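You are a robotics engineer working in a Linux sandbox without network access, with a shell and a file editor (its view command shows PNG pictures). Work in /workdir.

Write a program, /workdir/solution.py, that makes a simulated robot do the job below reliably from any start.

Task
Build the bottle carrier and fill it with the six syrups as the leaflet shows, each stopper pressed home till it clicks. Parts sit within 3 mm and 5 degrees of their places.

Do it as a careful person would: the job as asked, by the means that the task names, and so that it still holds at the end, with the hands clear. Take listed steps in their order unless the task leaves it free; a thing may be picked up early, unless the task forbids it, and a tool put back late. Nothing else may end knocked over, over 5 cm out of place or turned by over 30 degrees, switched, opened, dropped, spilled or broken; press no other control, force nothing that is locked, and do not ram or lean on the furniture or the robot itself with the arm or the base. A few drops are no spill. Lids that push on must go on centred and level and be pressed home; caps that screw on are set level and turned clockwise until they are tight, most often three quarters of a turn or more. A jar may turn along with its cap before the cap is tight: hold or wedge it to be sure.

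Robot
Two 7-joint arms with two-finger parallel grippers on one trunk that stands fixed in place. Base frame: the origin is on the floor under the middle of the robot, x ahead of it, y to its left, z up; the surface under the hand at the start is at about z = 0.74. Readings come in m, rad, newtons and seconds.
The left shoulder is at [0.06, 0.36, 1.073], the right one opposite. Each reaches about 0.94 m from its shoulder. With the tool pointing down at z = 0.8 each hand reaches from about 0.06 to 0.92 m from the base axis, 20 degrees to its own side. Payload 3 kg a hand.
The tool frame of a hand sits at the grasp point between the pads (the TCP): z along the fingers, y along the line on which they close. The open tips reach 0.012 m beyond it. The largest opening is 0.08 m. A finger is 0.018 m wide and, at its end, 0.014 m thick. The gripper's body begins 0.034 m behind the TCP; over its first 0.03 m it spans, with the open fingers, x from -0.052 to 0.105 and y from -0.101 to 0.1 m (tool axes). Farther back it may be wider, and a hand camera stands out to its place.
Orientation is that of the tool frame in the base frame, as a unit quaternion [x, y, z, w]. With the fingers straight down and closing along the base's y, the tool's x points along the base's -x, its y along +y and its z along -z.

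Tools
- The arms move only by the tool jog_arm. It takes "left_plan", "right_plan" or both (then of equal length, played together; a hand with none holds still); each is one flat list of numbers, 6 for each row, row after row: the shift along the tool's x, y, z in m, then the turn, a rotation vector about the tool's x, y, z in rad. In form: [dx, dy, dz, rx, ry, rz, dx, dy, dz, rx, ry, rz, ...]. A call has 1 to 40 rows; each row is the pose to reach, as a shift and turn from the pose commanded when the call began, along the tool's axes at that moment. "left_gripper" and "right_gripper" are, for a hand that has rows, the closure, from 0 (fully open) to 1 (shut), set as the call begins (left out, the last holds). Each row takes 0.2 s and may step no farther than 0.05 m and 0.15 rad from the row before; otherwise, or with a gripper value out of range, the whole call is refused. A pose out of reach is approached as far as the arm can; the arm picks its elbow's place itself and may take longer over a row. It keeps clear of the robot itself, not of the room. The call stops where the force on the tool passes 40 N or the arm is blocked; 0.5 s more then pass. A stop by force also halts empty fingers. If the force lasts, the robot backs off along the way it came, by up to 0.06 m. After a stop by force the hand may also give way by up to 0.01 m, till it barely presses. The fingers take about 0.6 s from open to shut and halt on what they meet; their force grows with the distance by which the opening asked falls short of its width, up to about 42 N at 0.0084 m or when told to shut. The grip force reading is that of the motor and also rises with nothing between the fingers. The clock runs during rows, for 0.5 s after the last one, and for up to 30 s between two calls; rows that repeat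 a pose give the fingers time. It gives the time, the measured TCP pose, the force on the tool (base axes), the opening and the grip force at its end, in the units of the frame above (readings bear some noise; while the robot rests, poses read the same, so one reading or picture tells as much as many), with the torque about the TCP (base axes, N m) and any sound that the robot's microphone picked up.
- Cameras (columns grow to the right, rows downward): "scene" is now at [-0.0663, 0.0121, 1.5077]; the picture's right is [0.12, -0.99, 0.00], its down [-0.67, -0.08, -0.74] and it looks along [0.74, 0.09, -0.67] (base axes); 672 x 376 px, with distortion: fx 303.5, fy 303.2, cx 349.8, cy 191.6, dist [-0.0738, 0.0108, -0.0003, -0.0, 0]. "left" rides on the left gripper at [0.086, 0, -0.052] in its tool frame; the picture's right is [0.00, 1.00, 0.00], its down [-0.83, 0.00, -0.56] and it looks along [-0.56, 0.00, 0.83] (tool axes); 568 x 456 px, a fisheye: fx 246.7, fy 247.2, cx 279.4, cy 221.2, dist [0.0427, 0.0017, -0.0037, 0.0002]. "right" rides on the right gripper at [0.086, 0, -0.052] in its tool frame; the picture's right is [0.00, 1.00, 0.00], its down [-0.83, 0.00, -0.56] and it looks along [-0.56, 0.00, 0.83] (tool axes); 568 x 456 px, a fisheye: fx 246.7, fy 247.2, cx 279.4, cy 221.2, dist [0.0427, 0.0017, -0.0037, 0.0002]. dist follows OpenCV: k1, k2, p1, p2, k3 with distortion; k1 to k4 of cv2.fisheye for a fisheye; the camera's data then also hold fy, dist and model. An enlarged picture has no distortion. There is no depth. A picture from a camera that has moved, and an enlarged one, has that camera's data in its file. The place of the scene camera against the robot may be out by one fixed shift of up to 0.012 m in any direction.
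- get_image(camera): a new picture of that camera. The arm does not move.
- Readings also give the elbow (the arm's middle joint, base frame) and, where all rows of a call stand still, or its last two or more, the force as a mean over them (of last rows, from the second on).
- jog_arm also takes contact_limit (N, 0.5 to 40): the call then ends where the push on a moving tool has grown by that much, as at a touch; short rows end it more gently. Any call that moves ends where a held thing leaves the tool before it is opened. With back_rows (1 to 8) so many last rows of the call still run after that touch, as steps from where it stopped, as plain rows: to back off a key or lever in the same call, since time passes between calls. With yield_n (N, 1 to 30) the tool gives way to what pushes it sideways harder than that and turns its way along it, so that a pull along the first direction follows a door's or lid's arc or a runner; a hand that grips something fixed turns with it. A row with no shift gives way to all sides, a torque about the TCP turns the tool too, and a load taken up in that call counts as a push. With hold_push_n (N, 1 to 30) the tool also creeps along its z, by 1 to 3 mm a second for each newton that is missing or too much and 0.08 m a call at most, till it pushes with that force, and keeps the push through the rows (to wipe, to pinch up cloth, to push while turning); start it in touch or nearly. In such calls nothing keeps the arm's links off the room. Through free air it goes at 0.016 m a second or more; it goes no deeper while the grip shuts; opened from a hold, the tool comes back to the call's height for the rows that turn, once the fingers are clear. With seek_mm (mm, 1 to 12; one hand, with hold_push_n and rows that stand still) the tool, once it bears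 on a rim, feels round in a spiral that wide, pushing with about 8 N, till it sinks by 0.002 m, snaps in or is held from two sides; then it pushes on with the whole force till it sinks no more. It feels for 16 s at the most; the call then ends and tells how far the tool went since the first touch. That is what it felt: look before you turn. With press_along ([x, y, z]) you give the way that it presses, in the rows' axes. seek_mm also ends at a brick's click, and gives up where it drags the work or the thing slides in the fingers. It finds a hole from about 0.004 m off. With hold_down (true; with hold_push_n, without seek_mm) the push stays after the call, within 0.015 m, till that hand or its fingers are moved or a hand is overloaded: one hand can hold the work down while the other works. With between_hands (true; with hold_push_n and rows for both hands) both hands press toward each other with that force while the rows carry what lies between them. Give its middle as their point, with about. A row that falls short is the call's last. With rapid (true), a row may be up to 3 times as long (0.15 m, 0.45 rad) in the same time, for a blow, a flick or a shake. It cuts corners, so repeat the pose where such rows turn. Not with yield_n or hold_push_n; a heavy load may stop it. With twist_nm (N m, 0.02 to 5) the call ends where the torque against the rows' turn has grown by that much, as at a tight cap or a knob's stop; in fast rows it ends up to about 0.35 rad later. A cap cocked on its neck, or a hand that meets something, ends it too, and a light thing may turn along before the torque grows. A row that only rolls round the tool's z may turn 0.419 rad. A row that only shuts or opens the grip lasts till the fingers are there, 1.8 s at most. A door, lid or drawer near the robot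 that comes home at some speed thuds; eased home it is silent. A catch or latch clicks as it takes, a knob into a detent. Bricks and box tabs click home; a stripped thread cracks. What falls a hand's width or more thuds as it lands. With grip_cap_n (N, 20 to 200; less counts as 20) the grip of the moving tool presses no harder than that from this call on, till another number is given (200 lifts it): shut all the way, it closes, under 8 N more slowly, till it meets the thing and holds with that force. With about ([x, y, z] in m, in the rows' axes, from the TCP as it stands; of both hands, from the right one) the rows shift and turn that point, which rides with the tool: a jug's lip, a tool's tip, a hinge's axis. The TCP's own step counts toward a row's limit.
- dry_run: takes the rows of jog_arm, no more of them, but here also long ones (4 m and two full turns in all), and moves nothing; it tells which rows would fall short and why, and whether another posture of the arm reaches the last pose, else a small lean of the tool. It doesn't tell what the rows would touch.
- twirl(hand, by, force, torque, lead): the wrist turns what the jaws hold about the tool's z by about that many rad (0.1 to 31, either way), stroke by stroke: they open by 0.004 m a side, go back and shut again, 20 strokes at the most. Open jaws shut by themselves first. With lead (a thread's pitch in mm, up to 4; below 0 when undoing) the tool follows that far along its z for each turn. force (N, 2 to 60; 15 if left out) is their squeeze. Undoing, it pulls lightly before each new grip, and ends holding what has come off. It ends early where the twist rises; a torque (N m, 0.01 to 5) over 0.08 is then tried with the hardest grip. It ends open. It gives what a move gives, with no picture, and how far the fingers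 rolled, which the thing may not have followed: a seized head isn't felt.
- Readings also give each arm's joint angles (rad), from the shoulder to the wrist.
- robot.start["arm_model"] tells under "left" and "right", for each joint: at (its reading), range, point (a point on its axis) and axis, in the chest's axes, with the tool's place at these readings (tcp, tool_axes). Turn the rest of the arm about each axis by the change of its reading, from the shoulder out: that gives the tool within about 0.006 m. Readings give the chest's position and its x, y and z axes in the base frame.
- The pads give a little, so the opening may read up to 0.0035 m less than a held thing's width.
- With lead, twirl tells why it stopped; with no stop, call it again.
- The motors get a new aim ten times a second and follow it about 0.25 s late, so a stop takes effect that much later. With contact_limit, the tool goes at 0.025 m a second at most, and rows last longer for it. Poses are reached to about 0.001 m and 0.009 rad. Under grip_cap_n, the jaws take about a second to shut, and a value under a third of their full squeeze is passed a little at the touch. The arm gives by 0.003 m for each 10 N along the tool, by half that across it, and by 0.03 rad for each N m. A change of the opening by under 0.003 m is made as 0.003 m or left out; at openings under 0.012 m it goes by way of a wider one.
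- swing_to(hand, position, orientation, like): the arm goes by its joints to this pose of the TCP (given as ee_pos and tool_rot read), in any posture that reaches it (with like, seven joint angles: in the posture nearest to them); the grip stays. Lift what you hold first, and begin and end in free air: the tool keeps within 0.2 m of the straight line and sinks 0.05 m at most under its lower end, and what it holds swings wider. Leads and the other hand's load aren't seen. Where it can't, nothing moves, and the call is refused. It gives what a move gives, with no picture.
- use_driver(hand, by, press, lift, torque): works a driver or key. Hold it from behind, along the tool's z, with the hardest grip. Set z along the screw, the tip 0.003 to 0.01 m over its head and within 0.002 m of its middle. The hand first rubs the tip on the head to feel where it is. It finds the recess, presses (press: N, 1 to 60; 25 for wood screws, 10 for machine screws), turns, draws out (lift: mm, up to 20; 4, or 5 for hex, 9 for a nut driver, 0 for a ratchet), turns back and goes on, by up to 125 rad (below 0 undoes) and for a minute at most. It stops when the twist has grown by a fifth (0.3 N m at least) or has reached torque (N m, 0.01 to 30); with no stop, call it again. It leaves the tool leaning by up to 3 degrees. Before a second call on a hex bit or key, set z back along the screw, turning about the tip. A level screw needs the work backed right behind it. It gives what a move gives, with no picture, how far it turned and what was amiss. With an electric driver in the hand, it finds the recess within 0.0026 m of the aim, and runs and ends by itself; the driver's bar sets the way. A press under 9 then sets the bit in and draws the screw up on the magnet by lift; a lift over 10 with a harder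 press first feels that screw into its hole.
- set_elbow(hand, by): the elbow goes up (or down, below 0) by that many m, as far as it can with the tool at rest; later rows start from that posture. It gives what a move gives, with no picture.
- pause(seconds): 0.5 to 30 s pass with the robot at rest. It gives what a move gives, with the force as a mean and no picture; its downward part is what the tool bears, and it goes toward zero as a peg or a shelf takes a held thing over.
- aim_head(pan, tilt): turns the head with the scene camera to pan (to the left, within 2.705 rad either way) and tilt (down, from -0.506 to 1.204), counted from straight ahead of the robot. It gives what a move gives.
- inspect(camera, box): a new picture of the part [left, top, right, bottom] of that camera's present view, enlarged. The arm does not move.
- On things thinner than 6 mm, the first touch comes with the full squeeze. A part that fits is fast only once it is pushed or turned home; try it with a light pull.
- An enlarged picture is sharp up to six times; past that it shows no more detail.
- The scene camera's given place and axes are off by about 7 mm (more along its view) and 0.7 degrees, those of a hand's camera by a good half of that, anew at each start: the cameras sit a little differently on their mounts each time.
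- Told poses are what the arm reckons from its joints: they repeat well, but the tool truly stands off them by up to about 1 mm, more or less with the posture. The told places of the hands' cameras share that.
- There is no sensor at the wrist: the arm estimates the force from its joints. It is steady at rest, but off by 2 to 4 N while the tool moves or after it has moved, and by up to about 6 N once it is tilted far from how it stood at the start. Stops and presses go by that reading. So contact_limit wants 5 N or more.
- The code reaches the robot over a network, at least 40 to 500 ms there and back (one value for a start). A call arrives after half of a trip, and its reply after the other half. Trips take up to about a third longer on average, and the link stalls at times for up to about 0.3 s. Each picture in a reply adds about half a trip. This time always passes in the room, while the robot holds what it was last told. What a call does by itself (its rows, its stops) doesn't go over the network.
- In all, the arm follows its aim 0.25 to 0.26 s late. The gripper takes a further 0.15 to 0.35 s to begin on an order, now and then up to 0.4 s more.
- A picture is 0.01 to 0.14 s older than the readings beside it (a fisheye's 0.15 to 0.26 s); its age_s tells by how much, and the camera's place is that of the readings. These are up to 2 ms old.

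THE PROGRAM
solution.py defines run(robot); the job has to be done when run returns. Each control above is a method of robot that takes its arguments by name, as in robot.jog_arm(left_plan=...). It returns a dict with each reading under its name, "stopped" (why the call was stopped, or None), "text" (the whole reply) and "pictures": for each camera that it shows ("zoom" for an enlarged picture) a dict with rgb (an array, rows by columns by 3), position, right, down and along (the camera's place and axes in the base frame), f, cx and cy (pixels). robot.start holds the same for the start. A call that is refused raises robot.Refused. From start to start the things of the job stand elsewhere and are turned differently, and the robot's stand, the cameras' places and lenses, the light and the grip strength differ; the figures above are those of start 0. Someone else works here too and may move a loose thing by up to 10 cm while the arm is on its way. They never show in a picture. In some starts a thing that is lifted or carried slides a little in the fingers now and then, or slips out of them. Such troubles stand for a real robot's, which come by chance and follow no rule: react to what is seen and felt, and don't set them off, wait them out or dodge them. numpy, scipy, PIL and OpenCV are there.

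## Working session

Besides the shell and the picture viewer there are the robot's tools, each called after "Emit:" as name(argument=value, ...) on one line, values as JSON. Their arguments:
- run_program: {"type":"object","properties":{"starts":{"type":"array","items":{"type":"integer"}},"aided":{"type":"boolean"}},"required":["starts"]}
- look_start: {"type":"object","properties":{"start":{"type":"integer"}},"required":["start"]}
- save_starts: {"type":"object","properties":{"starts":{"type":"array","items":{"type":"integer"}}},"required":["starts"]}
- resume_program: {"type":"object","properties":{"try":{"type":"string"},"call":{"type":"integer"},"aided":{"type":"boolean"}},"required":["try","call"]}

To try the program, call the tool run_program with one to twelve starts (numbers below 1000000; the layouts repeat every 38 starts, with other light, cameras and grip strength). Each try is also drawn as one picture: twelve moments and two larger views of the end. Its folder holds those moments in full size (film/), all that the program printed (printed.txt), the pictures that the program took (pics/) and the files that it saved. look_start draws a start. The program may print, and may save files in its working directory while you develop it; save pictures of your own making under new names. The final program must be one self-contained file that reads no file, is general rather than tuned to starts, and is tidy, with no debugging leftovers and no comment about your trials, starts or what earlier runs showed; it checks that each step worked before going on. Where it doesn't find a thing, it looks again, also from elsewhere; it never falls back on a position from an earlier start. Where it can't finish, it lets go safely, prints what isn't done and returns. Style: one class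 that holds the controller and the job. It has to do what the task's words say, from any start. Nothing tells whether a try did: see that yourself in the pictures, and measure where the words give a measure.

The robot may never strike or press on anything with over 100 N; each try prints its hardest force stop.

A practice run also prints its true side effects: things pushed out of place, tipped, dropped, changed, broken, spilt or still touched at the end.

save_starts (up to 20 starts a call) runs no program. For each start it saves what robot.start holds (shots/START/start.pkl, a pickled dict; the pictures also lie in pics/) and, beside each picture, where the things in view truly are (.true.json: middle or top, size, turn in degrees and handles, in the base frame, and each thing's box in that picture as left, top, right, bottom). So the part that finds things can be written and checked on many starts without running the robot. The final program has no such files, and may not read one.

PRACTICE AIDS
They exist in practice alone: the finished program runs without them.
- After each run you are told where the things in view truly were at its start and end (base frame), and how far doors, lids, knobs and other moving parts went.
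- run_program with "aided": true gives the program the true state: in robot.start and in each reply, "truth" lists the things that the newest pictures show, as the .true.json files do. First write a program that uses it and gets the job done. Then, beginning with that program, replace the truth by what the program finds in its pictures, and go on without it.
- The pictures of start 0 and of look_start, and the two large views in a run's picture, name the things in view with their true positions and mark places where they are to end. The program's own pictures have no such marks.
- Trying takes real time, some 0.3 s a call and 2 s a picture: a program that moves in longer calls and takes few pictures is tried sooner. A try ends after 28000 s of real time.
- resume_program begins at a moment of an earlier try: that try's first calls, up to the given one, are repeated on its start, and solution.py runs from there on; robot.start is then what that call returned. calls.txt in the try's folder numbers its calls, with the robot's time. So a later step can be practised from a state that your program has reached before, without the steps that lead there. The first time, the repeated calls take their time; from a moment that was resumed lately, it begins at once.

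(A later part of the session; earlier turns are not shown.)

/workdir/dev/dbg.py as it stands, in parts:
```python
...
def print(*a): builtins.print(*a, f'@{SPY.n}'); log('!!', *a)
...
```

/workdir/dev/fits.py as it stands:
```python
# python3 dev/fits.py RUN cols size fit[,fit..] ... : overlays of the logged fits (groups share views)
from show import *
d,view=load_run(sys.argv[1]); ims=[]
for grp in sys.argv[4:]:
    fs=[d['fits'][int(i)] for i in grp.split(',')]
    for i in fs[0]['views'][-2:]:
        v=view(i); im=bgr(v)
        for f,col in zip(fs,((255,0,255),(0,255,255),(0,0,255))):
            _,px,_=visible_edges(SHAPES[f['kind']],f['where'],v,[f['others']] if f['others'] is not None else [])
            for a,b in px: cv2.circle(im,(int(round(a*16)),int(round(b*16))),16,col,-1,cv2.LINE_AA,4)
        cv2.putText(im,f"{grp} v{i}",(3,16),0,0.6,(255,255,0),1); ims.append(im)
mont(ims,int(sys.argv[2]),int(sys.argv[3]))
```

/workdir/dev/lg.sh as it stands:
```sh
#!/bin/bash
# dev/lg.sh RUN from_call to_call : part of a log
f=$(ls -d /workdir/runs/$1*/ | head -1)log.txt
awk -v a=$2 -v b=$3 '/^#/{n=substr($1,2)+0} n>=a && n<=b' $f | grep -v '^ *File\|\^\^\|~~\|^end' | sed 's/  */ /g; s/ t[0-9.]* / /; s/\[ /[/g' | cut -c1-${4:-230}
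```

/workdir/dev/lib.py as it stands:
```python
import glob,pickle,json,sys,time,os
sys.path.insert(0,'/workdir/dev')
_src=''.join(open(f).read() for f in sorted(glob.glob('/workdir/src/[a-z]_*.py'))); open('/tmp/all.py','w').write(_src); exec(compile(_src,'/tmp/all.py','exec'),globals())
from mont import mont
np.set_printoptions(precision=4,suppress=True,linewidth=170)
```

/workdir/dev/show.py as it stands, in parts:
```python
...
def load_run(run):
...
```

```bash
cd /workdir; dev/lg.sh 014_start0 0 40 200 | grep -v '^ fit' | head -50; echo ......; dev/lg.sh 014_start0 262 290 200
```

```text
#5 l n1 [0.5612 0.3637 1.0803] F[0.8 0.9 -0.2] g80.1/0.0 
== survey @5
#6 r n8 [0.5203 -0.4788 1.0995] F[1.3 -0.2 -0.6] g80.1/0.1 
#7 r n1 [0.5195 -0.48 1.0996] F[1.7 0.2 -0.3] g80.1/0.2 
#8 r swing_to 0.000 -> swivel 48 [0.5196, -0.4802, 1.1002] q[-1.988, 0.78, 1.984, 2.208, -0.714, 1.372, 0.304] 
#9 r n2 [0.5198 -0.4802 1.1002] F[0.7 0.2 -1.1] g80.1/0.0 
#10 l n26 [0.6495 0.1894 1.096] F[1.8 1.9 -0.7] g80.1/0.0 {'g': 0.0}
#11 l n6 [0.6704 0.1502 1.1003] F[0.5 2.1 -0.8] g80.1/0.0 {'g': 0.0}
#12 l n1 [0.6702 0.1501 1.1] F[0.2 2.3 -0.6] g80.1/0.0 
#13 l swing_to 0.000 -> swivel 81 [0.6705, 0.1505, 1.1002] q[-0.801, 1.246, 1.826, 1.787, -1.435, 1.595, -2.105] 
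#14 l n2 [0.6694 0.1498 1.1002] F[0.6 1.7 -1.9] g80.1/0.1 
#16 l n6 [0.6691 0.3494 1.1] F[0.8 1.4 1.1] g80.1/0.0 {'g': 0.0}
#17 l set_elbow 0.155 -> swivel 45 [0.6693, 0.3498, 1.0996] q[-1.386, 0.714, 1.655, 1.984, -0.902, 1.072, -2.559] 
#18 l n2 [0.6707 0.3495 1.0997] F[0.4 2.4 -0.4] g80.1/0.0 
#20 l n6 [0.6703 0.5499 1.1002] F[-1.0 1.8 0.6] g80.1/0.0 {'g': 0.0}
#21 l set_elbow 0.029 -> swivel 44 [0.6703, 0.5496, 1.0999] q[-1.585, 0.689, 1.522, 1.871, -0.764, 1.037, -2.981] 
#22 l n2 [0.67 0.5499 1.0993] F[-1.2 1.7 1.0] g80.1/0.0 
#24 l n26 [0.5481 0.4932 1.0999] F[1.6 2.9 0.1] g80.1/0.0 
#25 l n6 [0.5196 0.4804 1.0996] F[1.6 1.3 1.0] g80.1/0.0 
#26 l set_elbow -0.049 -> swivel 41 [0.5199, 0.4803, 1.0993] q[-2.056, 0.684, 2.009, 2.22, -0.634, 1.312, 0.244] 
#27 l n2 [0.5198 0.4792 1.1005] F[1.8 1.9 0.0] g80.1/0.1 
#28 r n26 [0.6433 -0.0579 1.0984] F[0.7 -0.1 -0.2] g80.1/0.1 {'g': 0.0}
#29 r n6 [0.6714 0.0399 1.0989] F[0.3 -0.1 -0.2] g80.1/0.1 {'g': 0.0}
#30 r set_elbow 0.035 -> swivel 42 [0.6708, 0.04, 1.0989] q[-0.19, 0.768, 1.185, 1.412, -0.955, 1.278, -2.098] 
#31 r n2 [0.6706 0.0401 1.0999] F[-0.6 1.5 0.0] g80.1/0.1 
#33 r n6 [0.6699 -0.1796 1.1006] F[1.1 0.9 0.0] g80.1/0.0 {'g': 0.0}
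#34 r n2 [0.6704 -0.1803 1.1001] F[0.5 -0.5 -1.1] g80.1/0.0 
#36 r n6 [0.6701 -0.4 1.1007] F[0.7 -0.4 -0.2] g80.1/0.1 {'g': 0.0}
#37 r n2 [0.6701 -0.4 1.1003] F[0.3 0.3 0.6] g80.1/0.0 
 crate[799 142 770]0.76 tray[739 455 752]0.58 tray[739 -162 752]0.51 long [769 -80 781]0.72 short[817 -41 781]0.73 short[662 -42 781]0.71 post[770 -184 762]0.84 post[797 -290 762]0.73 rod[769 -122 765
== place_crate @38
== carry_crate @38 
== pick @38 left crate cost 0.01 slope 90 [0. 65. 46.] [0.74 0.17 0.79 -0. 0. -1.95] stretch 0.623
#39 r n26 [0.5486 -0.4648 1.1] F[0.8 0.1 -0.7] g80.1/0.0 
#40 r n6 [0.5204 -0.4807 1.0999] F[0.4 -1.3 -1.0] g80.1/0.0 
......
#262 l n5 [0.6177 0.21 0.8954] F[1.5 2.5 0.5] g36.0/0.1 {'g': 0.55}
#263 l n4 [0.6146 0.2156 0.9293] F[1.3 0.0 0.2] g36.0/0.1 
 fit65 crate 0.82 d[-0.4 -0.2 0.6][0. 0. -3.]
 fit66 bottle 0.90 d[0.4 0.2 0.1][-3. 2. -0.]
error True [0.5 0.5 -0.1][-0. -3. -0.]
== fetch @265 stopper
== pick @265 left stopper cost 0.00 slope 90 [0. 0. 27.5] [0.61 0.38 0.77 0. 0.01 -0.39] stretch 0.478
#266 l n10 [0.6135 0.3844 0.9418] F[0.2 0.7 0.6] g47.9/0.1 {'g': 0.4}
#267 l n4 [0.6137 0.3846 0.8215] F[0.7 1.3 1.5] g47.9/0.1 
 fit67 stopper 0.59 d[0.3 -0.2 -0.7][1. 10. 0.]
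#269 l n1 [0.6149 0.3848 0.8012] F[0.7 1.6 0.4] g38.1/0.1 {'g': 0.53}
#270 l n9 [0.6146 0.3848 0.7715] F[0.4 1.7 1.8] g38.1/0.1 {'cl': 8}
#271 l n5 [0.6146 0.3847 0.7716] F[0.6 2.1 1.6] g26.6/41.6 {'g': 1.0}
#272 l n5 [0.6147 0.3847 0.7913] F[0.8 0.6 0.1] g26.6/42.3 
== insert @272 stopper 
#273 l n17 [0.6797 0.0816 0.9611] F[-0.1 1.1 -0.3] g26.6/42.4 
#274 l n2 [0.6792 0.0814 0.961] F[-0.2 1.1 -0.1] g26.6/42.2 
 fit68 stopper in hand 0.72 d[-1.2 0.1 0.1][4. -11. 0.]
 fit69 bottle 0.91 d[0.5 0.7 -0.3][-2. 0. 0.]
#277 l n4 [0.6788 0.083 0.9446] F[0.4 1.5 1.7] g26.6/42.0 
 fit70 stopper in hand 0.63 d[0. 0. -0.][1. -1. -0.]
 fit71 bottle 0.78 d[-0.2 -0.1 0.1][1. -1. -0.]
#280 l n1 [0.6789 0.0831 0.9448] F[0.5 1.4 1.6] g26.6/41.6 
#281 l n19 [0.6789 0.0829 0.9269] F[0.0 -0.3 5.3] g26.6/42.1 {'cl': 7}
#282 l n13 [0.6797 0.0823 0.9256] F[-2.0 2.8 25.6] g26.6/42.0 {'cl': 24} heard: snap
#283 l n1 [0.6795 0.0825 0.9256] F[0.4 0.2 12.0] g26.6/42.0 
#284 l n5 [0.6796 0.0826 0.9257] F[0.1 -0.3 0.7] g36.7/0.2 {'g': 0.54}
#285 l n4 [0.6785 0.0832 0.9552] F[2.0 2.1 0.8] g36.7/0.1 
 fit72 bottle 0.64 d[-0. -0.3 0. ][2. -3. -0.]
 fit73 stopper 0.55 d[-0.7 0.2 0.3][-4. 19. -0.]
error False [0.8 0.6 -0.4][1. -8. 0.]
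!! Trouble: the stopper is not in its place.
#288 l n4 [0.6784 0.083 1.0801] F[1.0 -1.0 -1.2] g36.7/0.1 
== survey @288
#289 l n21 [0.6704 0.1498 1.0997] F[0.8 0.0 -0.1] g80.1/0.0 {'g': 0.0}
#290 l set_elbow 0.050 -> swivel 44 [0.6711, 0.1501, 1.0996] q[-0.871, 0.689, 1.503, 1.826, -0.927, 1.145, -2.26] 
```

```bash
cd /workdir && python3 dev/fits.py 014_start0 3 330 67 70,71 73,72 && cat > dev/t.py <<'EOF'
from show import *
import collections
for r in ('014_start0','014_start2','014_start6'):
    d,_=load_run(r); S=collections.defaultdict(list)
    lim={'014_start0':74,'014_start2':130,'014_start6':115}[r]
    for f in d['fits'][:lim]: S[f['kind'],f['pivot'] is not None].append(round(f['share']*100))
    print(r,*[f"\n  {k[0]}{' hand' if k[1] else ''} {min(v)}..{int(np.median(v))}..{max(v)}" for k,v in S.items()])
EOF
python3 dev/t.py; grep -n -B3 'error False' runs/014_start[26]/log.txt | cut -c1-150
```

```text
014_start0 
  crate 76..91..99 
  long divider 73..82..91 
  long divider hand 80..82..84 
  short divider 89..91..93 
  short divider hand 86..90..93 
  bottle 64..89..95 
  bottle hand 81..86..91 
  stopper 55..57..59 
  stopper hand 63..67..72
014_start2 
  crate 78..89..93 
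  long divider 90..90..91 
  long divider hand 84..84..85 
  short divider 88..90..91 
  short divider hand 85..87..92 
  bottle 45..85..95 
  bottle hand 81..84..89 
  stopper 52..68..88 
  stopper hand 60..66..72 
  post 95..97..99 
  rod 70..71..73 
  peg 69..70..77
014_start6 
  crate 78..89..99 
  long divider 59..69..80 
  long divider hand 75..75..76 
  short divider 74..79..86 
  short divider hand 78..80..84 
  bottle 53..88..95 
  bottle hand 83..88..92 
  stopper 52..64..75 
  stopper hand 62..69..72 
  post 76..82..89 
  rod 68..68..68 
  peg 72..72..73
runs/014_start2/log.txt-453-#399 t692.5 l n4 [0.6259 0.1721 0.958] F[-0.3 -0.3 -1.8] g36.7/0.0 
runs/014_start2/log.txt-454-   fit109 bottle 0.45 d[ 0.4 0.5 -1.2][-3. 1. -0.]
runs/014_start2/log.txt-455-   fit110 stopper 0.52 d[-0.3 0.9 1.3][ -7. -14. -0.]
runs/014_start2/log.txt:456:error False [-1.1 -0.8 -2.7][-5. 0. 0.]
--
runs/014_start6/log.txt-414-#368 t622.5 l n4 [0.6551 0.056 0.9573] F[1.0 0.1 -0.6] g36.3/0.0 
runs/014_start6/log.txt-415-   fit101 bottle 0.61 d[ 0.3 -0.1 -0. ][ 1. -5. 0.]
runs/014_start6/log.txt-416-   fit102 stopper 0.52 d[-1.2 0.6 0.1][10. 16. 0.]
runs/014_start6/log.txt:417:error False [-1.4 -0.9 -0.8][-4. 2. 0.]
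```

View /tmp/a.png

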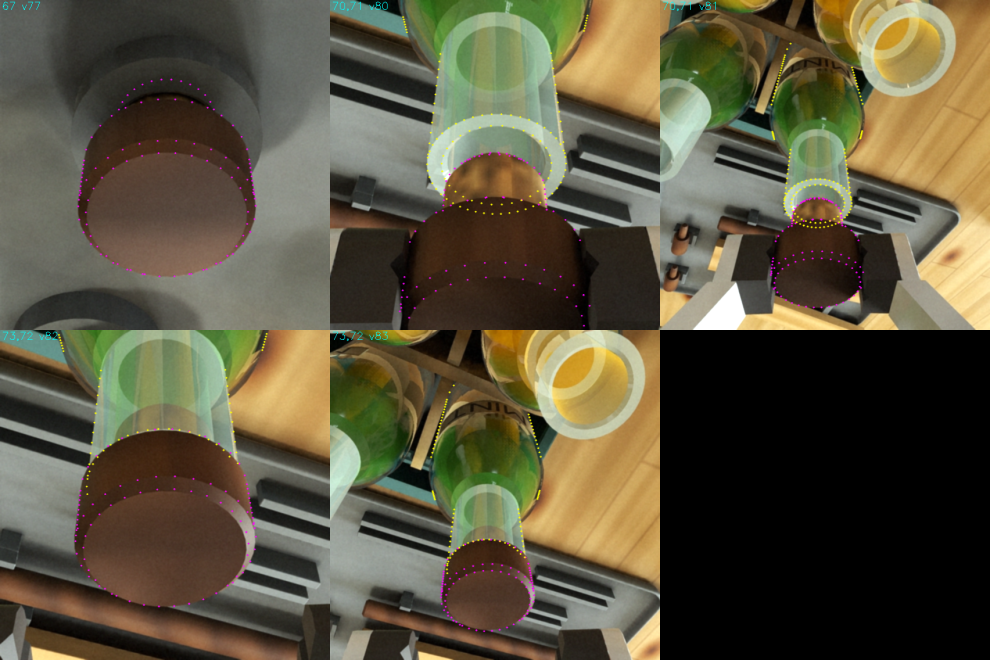

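```bash
cd /workdir && for s in 0 2 6; do echo "-- $s"; awk '/Trouble/{exit} /== insert/{k=$4 $5} /^error/{print k, $0}' runs/014_start$s/log.txt | sed 's/  */ /g; s/error True//; s/divider//' | paste -sd' ' ; done; dev/lg.sh 014_start6 100 135 150; cat runs/014_start6/calls.txt | head -3; ls runs/014_start6
```

```text
-- 0
long  [-0.6 0. 0.3][-2. 2. -5.] short  [-2.2 0.1 0.9][-1. 5. 4.] short  [ 1.1 -0.6 0.1][ 2. -34. 13.] bottle  [-0.5 -0.2 0. ][-1. 0. 0.] bottle  [0. 0.8 0.2][ 2. 0. -0.] bottle  [0.7 0.2 0.1][ 3. -1. 0.] bottle  [0.1 0.5 0.2][-1. 0. 0.] bottle  [ 0.5 -0.4 -0.1][-0. 1. 0.] bottle  [ 0.5 0.5 -0.1][-0. -3. -0.] stopper error False [ 0.8 0.6 -0.4][ 1. -8. 0.]
-- 2
long  [ 0.1 -0.2 0.3][-1. 2. 0.] short  [-2.1 -0.1 0.9][ 1. 11. 13.] short  [-1.9 -0.4 0.8][ 0. 9. 22.] bottle  [-0.3 0.3 0.8][ 0. -1. 0.] bottle  [-0.3 0.1 0.7][-2. 4. 0.] bottle  [-0.2 -0.3 0.2][-2. 6. 0.] bottle  [ 0.4 -0.1 0.1][-5. 2. 0.] bottle  [-0.5 -0.4 0.1][-2. 4. 0.] bottle  [ 0.6 0.5 -0.2][ 2. -4. 0.] stopper  [ 0.2 0.1 -0.8][ 9. 8. -0.] stopper  [-0.1 -0. -0.5][-5. 5. 0.] stopper  [ 0. -0. -0.7][ 5. 15. -0.] stopper  [ 0.2 0. -1. ][ 5. 18. -0.] stopper  [ 0.5 -0. -0.3][ 4. -8. 0.] stopper error False [-1.1 -0.8 -2.7][-5. 0. 0.]
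-- 6
long  [-0.6 0.6 0.4][11. 2. 4.] short  [-3.6 0.9 2. ][ 4. 17. -4.] short  [2.4 0.7 1.7][ 7. -51. -2.] bottle  [-0.9 -0.5 0.4][-1. -0. -0.] bottle  [-0.1 -0. 0.3][-1. 1. 0.] bottle  [0.1 0. 0.3][ 2. 2. -0.] bottle  [ 0. -0.2 0.3][ 0. 2. -0.] bottle  [0.2 0.7 0. ][ 0. 1. -0.] bottle  [ 0.4 0.4 -0.1][ 1. -3. 0.] stopper  [ 0.1 -0. -0.1][ 0. -6. 0.] stopper  [0.3 0.1 0.3][ 2. -10. 0.] stopper  [ 0.7 -0.1 -1.3][-7. 5. 0.] stopper error False [-1.4 -0.9 -0.8][-4. 2. 0.]
#100 r n1 [0.6594 0.0881 0.885] F[-0.2 -0.5 0.3] g6.0/33.4 
#101 r n40 [0.6593 0.0879 0.8301] F[-0.9 0.8 0.6] g6.0/33.0 {'cl': 7}
#102 r n12 [0.659 0.0882 0.8113] F[-0.3 0.6 0.2] g6.0/33.1 {'cl': 7} stopped in row 12 (right hand): TOUCH
#103 r n5 [0.6591 0.0883 0.8113] F[-0.3 0.6 0.4] g15.9/0.1 {'g': 0.8}
#104 r n4 [0.6525 0.0884 0.8456] F[-0.5 1.5 -1.7] g15.9/0.1 
 fit16 crate 0.84 d[0.2 -0.2 0.1][0. 0. -0.]
 fit17 short divider 0.86 d[-2.6 0.3 -0.3][6. 36. -6.]
error True [-3.6 0.9 2. ][4. 17. -4.]
== fetch @106 short divider
== pick @106 right short divider cost 1.24 slope 68 [-26. 0. 61.5] [0.84 -0.13 0.81 -0.01 -0.38 3.08] stretch 0.671
#107 r n26 [0.8136 -0.0924 0.8607] F[-3.3 0.1 -1.9] g26.1/0.0 {'g': 0.68}
#108 r n5 [0.845 -0.1289 0.8605] F[-1.1 0.0 -0.4] g26.1/0.1 {'g': 0.68}
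#109 r set_elbow 0.023 -> swivel 45 [0.8451, -0.1287, 0.8609] q[-0.216, 1.18, 0.852, 1.176, -1.19, 0.864, -2.251] 
#110 r n2 [0.8449 -0.129 0.8549] F[-0.8 -0.8 1.2] g26.1/0.0 
 fit18 short divider 0.76 d[1.6 -0.2 0.5][2. -8. -4.]
#112 r n1 [0.8459 -0.1292 0.8353] F[-0.3 0.7 0.6] g15.9/0.1 {'g': 0.8}
#113 r n9 [0.8463 -0.1293 0.8061] F[-0.8 0.3 0.3] g15.9/0.0 {'cl': 8}
#114 r n5 [0.8463 -0.1293 0.8061] F[-0.7 0.1 0.8] g6.0/32.9 {'g': 1.0}
#115 r n5 [0.846 -0.1289 0.8254] F[-0.9 -1.1 -3.3] g6.0/33.3 
== insert @115 short divider 
#116 r n12 [0.6621 0.0226 0.901] F[-0.1 0.6 -1.0] g6.0/33.5 
#117 r n2 [0.6619 0.0243 0.9012] F[-0.4 0.0 -1.4] g6.0/33.1 
 fit19 short divider in hand 0.82 d[0.7 0.3 -3. ][-0. -21. -0.]
 fit20 crate 0.91 d[-0.4 0.9 -0.3][-0. 0. 1.]
#120 r n4 [0.6615 0.0252 0.8829] F[-0.1 0.1 -0.4] g6.0/33.2 
 fit21 short divider in hand 0.84 d[1.1 0. -0.3][-0. -28. -2.]
 fit22 crate 0.89 d[-0. -0.2 -0.2][-0. 0. -0.]
#123 r n2 [0.6605 0.0251 0.882] F[0.8 -0.2 -0.2] g6.0/33.4 
 fit23 short divider in hand 0.84 d[0.1 -0. 0. ][-0. -5. -0.]
 fit24 crate 0.88 d[-0.1 -0.2 -0.1][-0. 0. 0.]
#126 r n1 [0.6616 0.0252 0.8815] F[0.1 0.2 -0.3] g6.0/32.6 
#127 r n40 [0.6608 0.0252 0.8569] F[-1.6 0.4 0.5] g6.0/33.1 {'cl': 7} stopped in row 23 (right hand): TOUCH
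 fit25 short divider in hand 0.78 d[-1.2 -0. 0.2][-1. 34. 2.]
#129 r n2 [0.659 0.0241 0.8456] F[0.0 -0.2 0.7] g6.0/33.2 {'hold_push_n': 10, 'seek_mm': 3} the right tool went since the first touch: [-0.0014, -0.00
#130 r n26 [0.659 0.0241 0.8456] F[-0.8 -0.9 1.0] g6.0/32.8 {'cl': 7} stopped in row 5 (right hand): TOUCH
 fit26 short divider in hand 0.79 d[-0.2 -0.2 1.6][-0. 36. 1.]
#132 r n2 [0.6562 0.0245 0.8443] F[0.8 -4.7 5.6] g6.0/32.7 {'hold_push_n': 10, 'seek_mm': 3} the right tool went since the first touch: [-0.003, 0.000
#133 r n13 [0.6551 0.0262 0.8858] F[-1.3 -0.2 -2.7] g6.0/33.1 
 fit27 short divider in hand 0.81 d[0.1 0. -0.7][-1. -14. 0.]
 fit28 crate 0.92 d[-1.3 1.6 -0.5][-1. 1. 9.]
1 0.1 s inspect
2 0.3 s inspect
3 0.5 s inspect
calls.txt
film
film.png
log.txt
pics
printed.txt
solution.py
views.pkl
```

```bash
cd /workdir && python3 dev/fits.py 014_start6 3 420 17,16 23,24 25 26; dev/lg.sh 014_start6 133 160 170; dev/lg.sh 014_start6 88 100 170 | grep fit
```

```text
#133 r n13 [0.6551 0.0262 0.8858] F[-1.3 -0.2 -2.7] g6.0/33.1 
 fit27 short divider in hand 0.81 d[0.1 0. -0.7][-1. -14. 0.]
 fit28 crate 0.92 d[-1.3 1.6 -0.5][-1. 1. 9.]
#136 r n2 [0.6596 0.0269 0.8804] F[-1.0 0.5 -0.3] g6.0/32.7 
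 fit29 short divider in hand 0.81 d[-0.1 -0. 0.4][-0. 3. -1.]
 fit30 crate 0.92 d[-0.1 0.1 -0.4][-1. 1. -0.]
#139 r n1 [0.6595 0.0261 0.8819] F[-1.2 1.5 -0.8] g6.0/33.1 
#140 r n40 [0.6601 0.0263 0.8236] F[-0.6 0.9 0.7] g6.0/33.3 {'cl': 7}
#141 r n11 [0.6598 0.0263 0.8095] F[-0.1 -0.5 2.5] g6.0/32.8 {'cl': 7} stopped in row 11 (right hand): TOUCH
#142 r n5 [0.6599 0.0263 0.8095] F[0.1 0.3 1.9] g15.9/0.1 {'g': 0.8}
#143 r n4 [0.6467 0.0257 0.8412] F[0.3 -1.2 0.0] g15.9/0.1 
 fit31 crate 0.88 d[0. 0.3 -0.3][-2. 1. -1.]
 fit32 short divider 0.74 d[1. -0. -0.1][-0. -50. -4.]
error True [2.4 0.7 1.7][7. -51. -2.]
== fetch @145 bottle
== pick @145 left bottle cost 0.25 slope 80 [0. 0. 147.4] [0.66 0.36 0.89 -0.12 -0.12 -0.79] stretch 0.486
#146 r n28 [0.543 -0.3885 1.0576] F[-1.8 1.3 -1.1] g15.9/0.1 
#147 r n6 [0.52 -0.4804 1.1002] F[-0.2 0.3 -0.3] g15.9/0.1 
#148 r n1 [0.5201 -0.4799 1.0999] F[-0.6 0.3 0.1] g15.9/0.2 
#149 r swing_to 0.000 -> swivel 48 [0.5195, -0.4801, 1.1001] q[-1.986, 0.778, 1.984, 2.208, -0.717, 1.375, 0.311] 
#150 r n2 [0.52 -0.4798 1.0999] F[0.3 3.2 -1.8] g15.9/0.1 
#151 l n9 [0.6579 0.3611 0.9416] F[1.3 -0.3 0.2] g45.9/0.0 {'g': 0.43}
#152 l set_elbow 0.036 -> swivel 45 [0.6575, 0.3613, 0.9411] q[-1.225, 0.803, 1.304, 2.063, -0.878, 0.885, -0.258] 
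#153 l n2 [0.6582 0.3616 0.9428] F[0.7 0.3 -0.5] g45.9/0.1 
 fit33 bottle 0.92 d[1.2 -0.3 0.2][0. -1. 0.]
#155 l n1 [0.6594 0.3614 0.9224] F[0.4 0.1 0.8] g36.0/0.0 {'g': 0.55}
#156 l n9 [0.6599 0.3615 0.8928] F[0.6 -0.2 0.8] g36.0/0.1 {'cl': 8}
#157 l n5 [0.6598 0.3614 0.8928] F[1.4 -0.3 0.7] g25.8/33.1 {'g': 1.0}
#158 l n5 [0.6595 0.3615 0.9123] F[0.2 0.1 -4.6] g25.8/32.9 
== insert @158 bottle 
#159 l n16 [0.718 -0.0052 0.9879] F[1.4 -0.1 -4.5] g25.8/32.8 
#160 l n2 [0.718 -0.0059 0.9876] F[0.3 0.0 -4.2] g25.8/32.8 
 fit34 bottle in hand 0.89 d[0.4 -0. 0.6][-0. 4. 0.]
 fit35 crate 0.99 d[1.3 -1.1 0.8][-1. -0. -0.]
 fit10 short divider in hand 0.80 d[-2.1 0. 2.6][-0. -11. 3.]
 fit11 crate 0.91 d[-0.7 -0.9 -0.1][-0. 1. -0.]
 fit12 short divider in hand 0.78 d[-0.1 0.2 -0.9][1. -27. -7.]
 fit13 crate 0.86 d[0.1 0. -0.1][-0. 1. 0.]
 fit14 short divider in hand 0.78 d[0.5 0. -0.6][1. -7. -0.]
 fit15 crate 0.85 d[0.1 0.2 -0.1][-0. 1. -0.]
```

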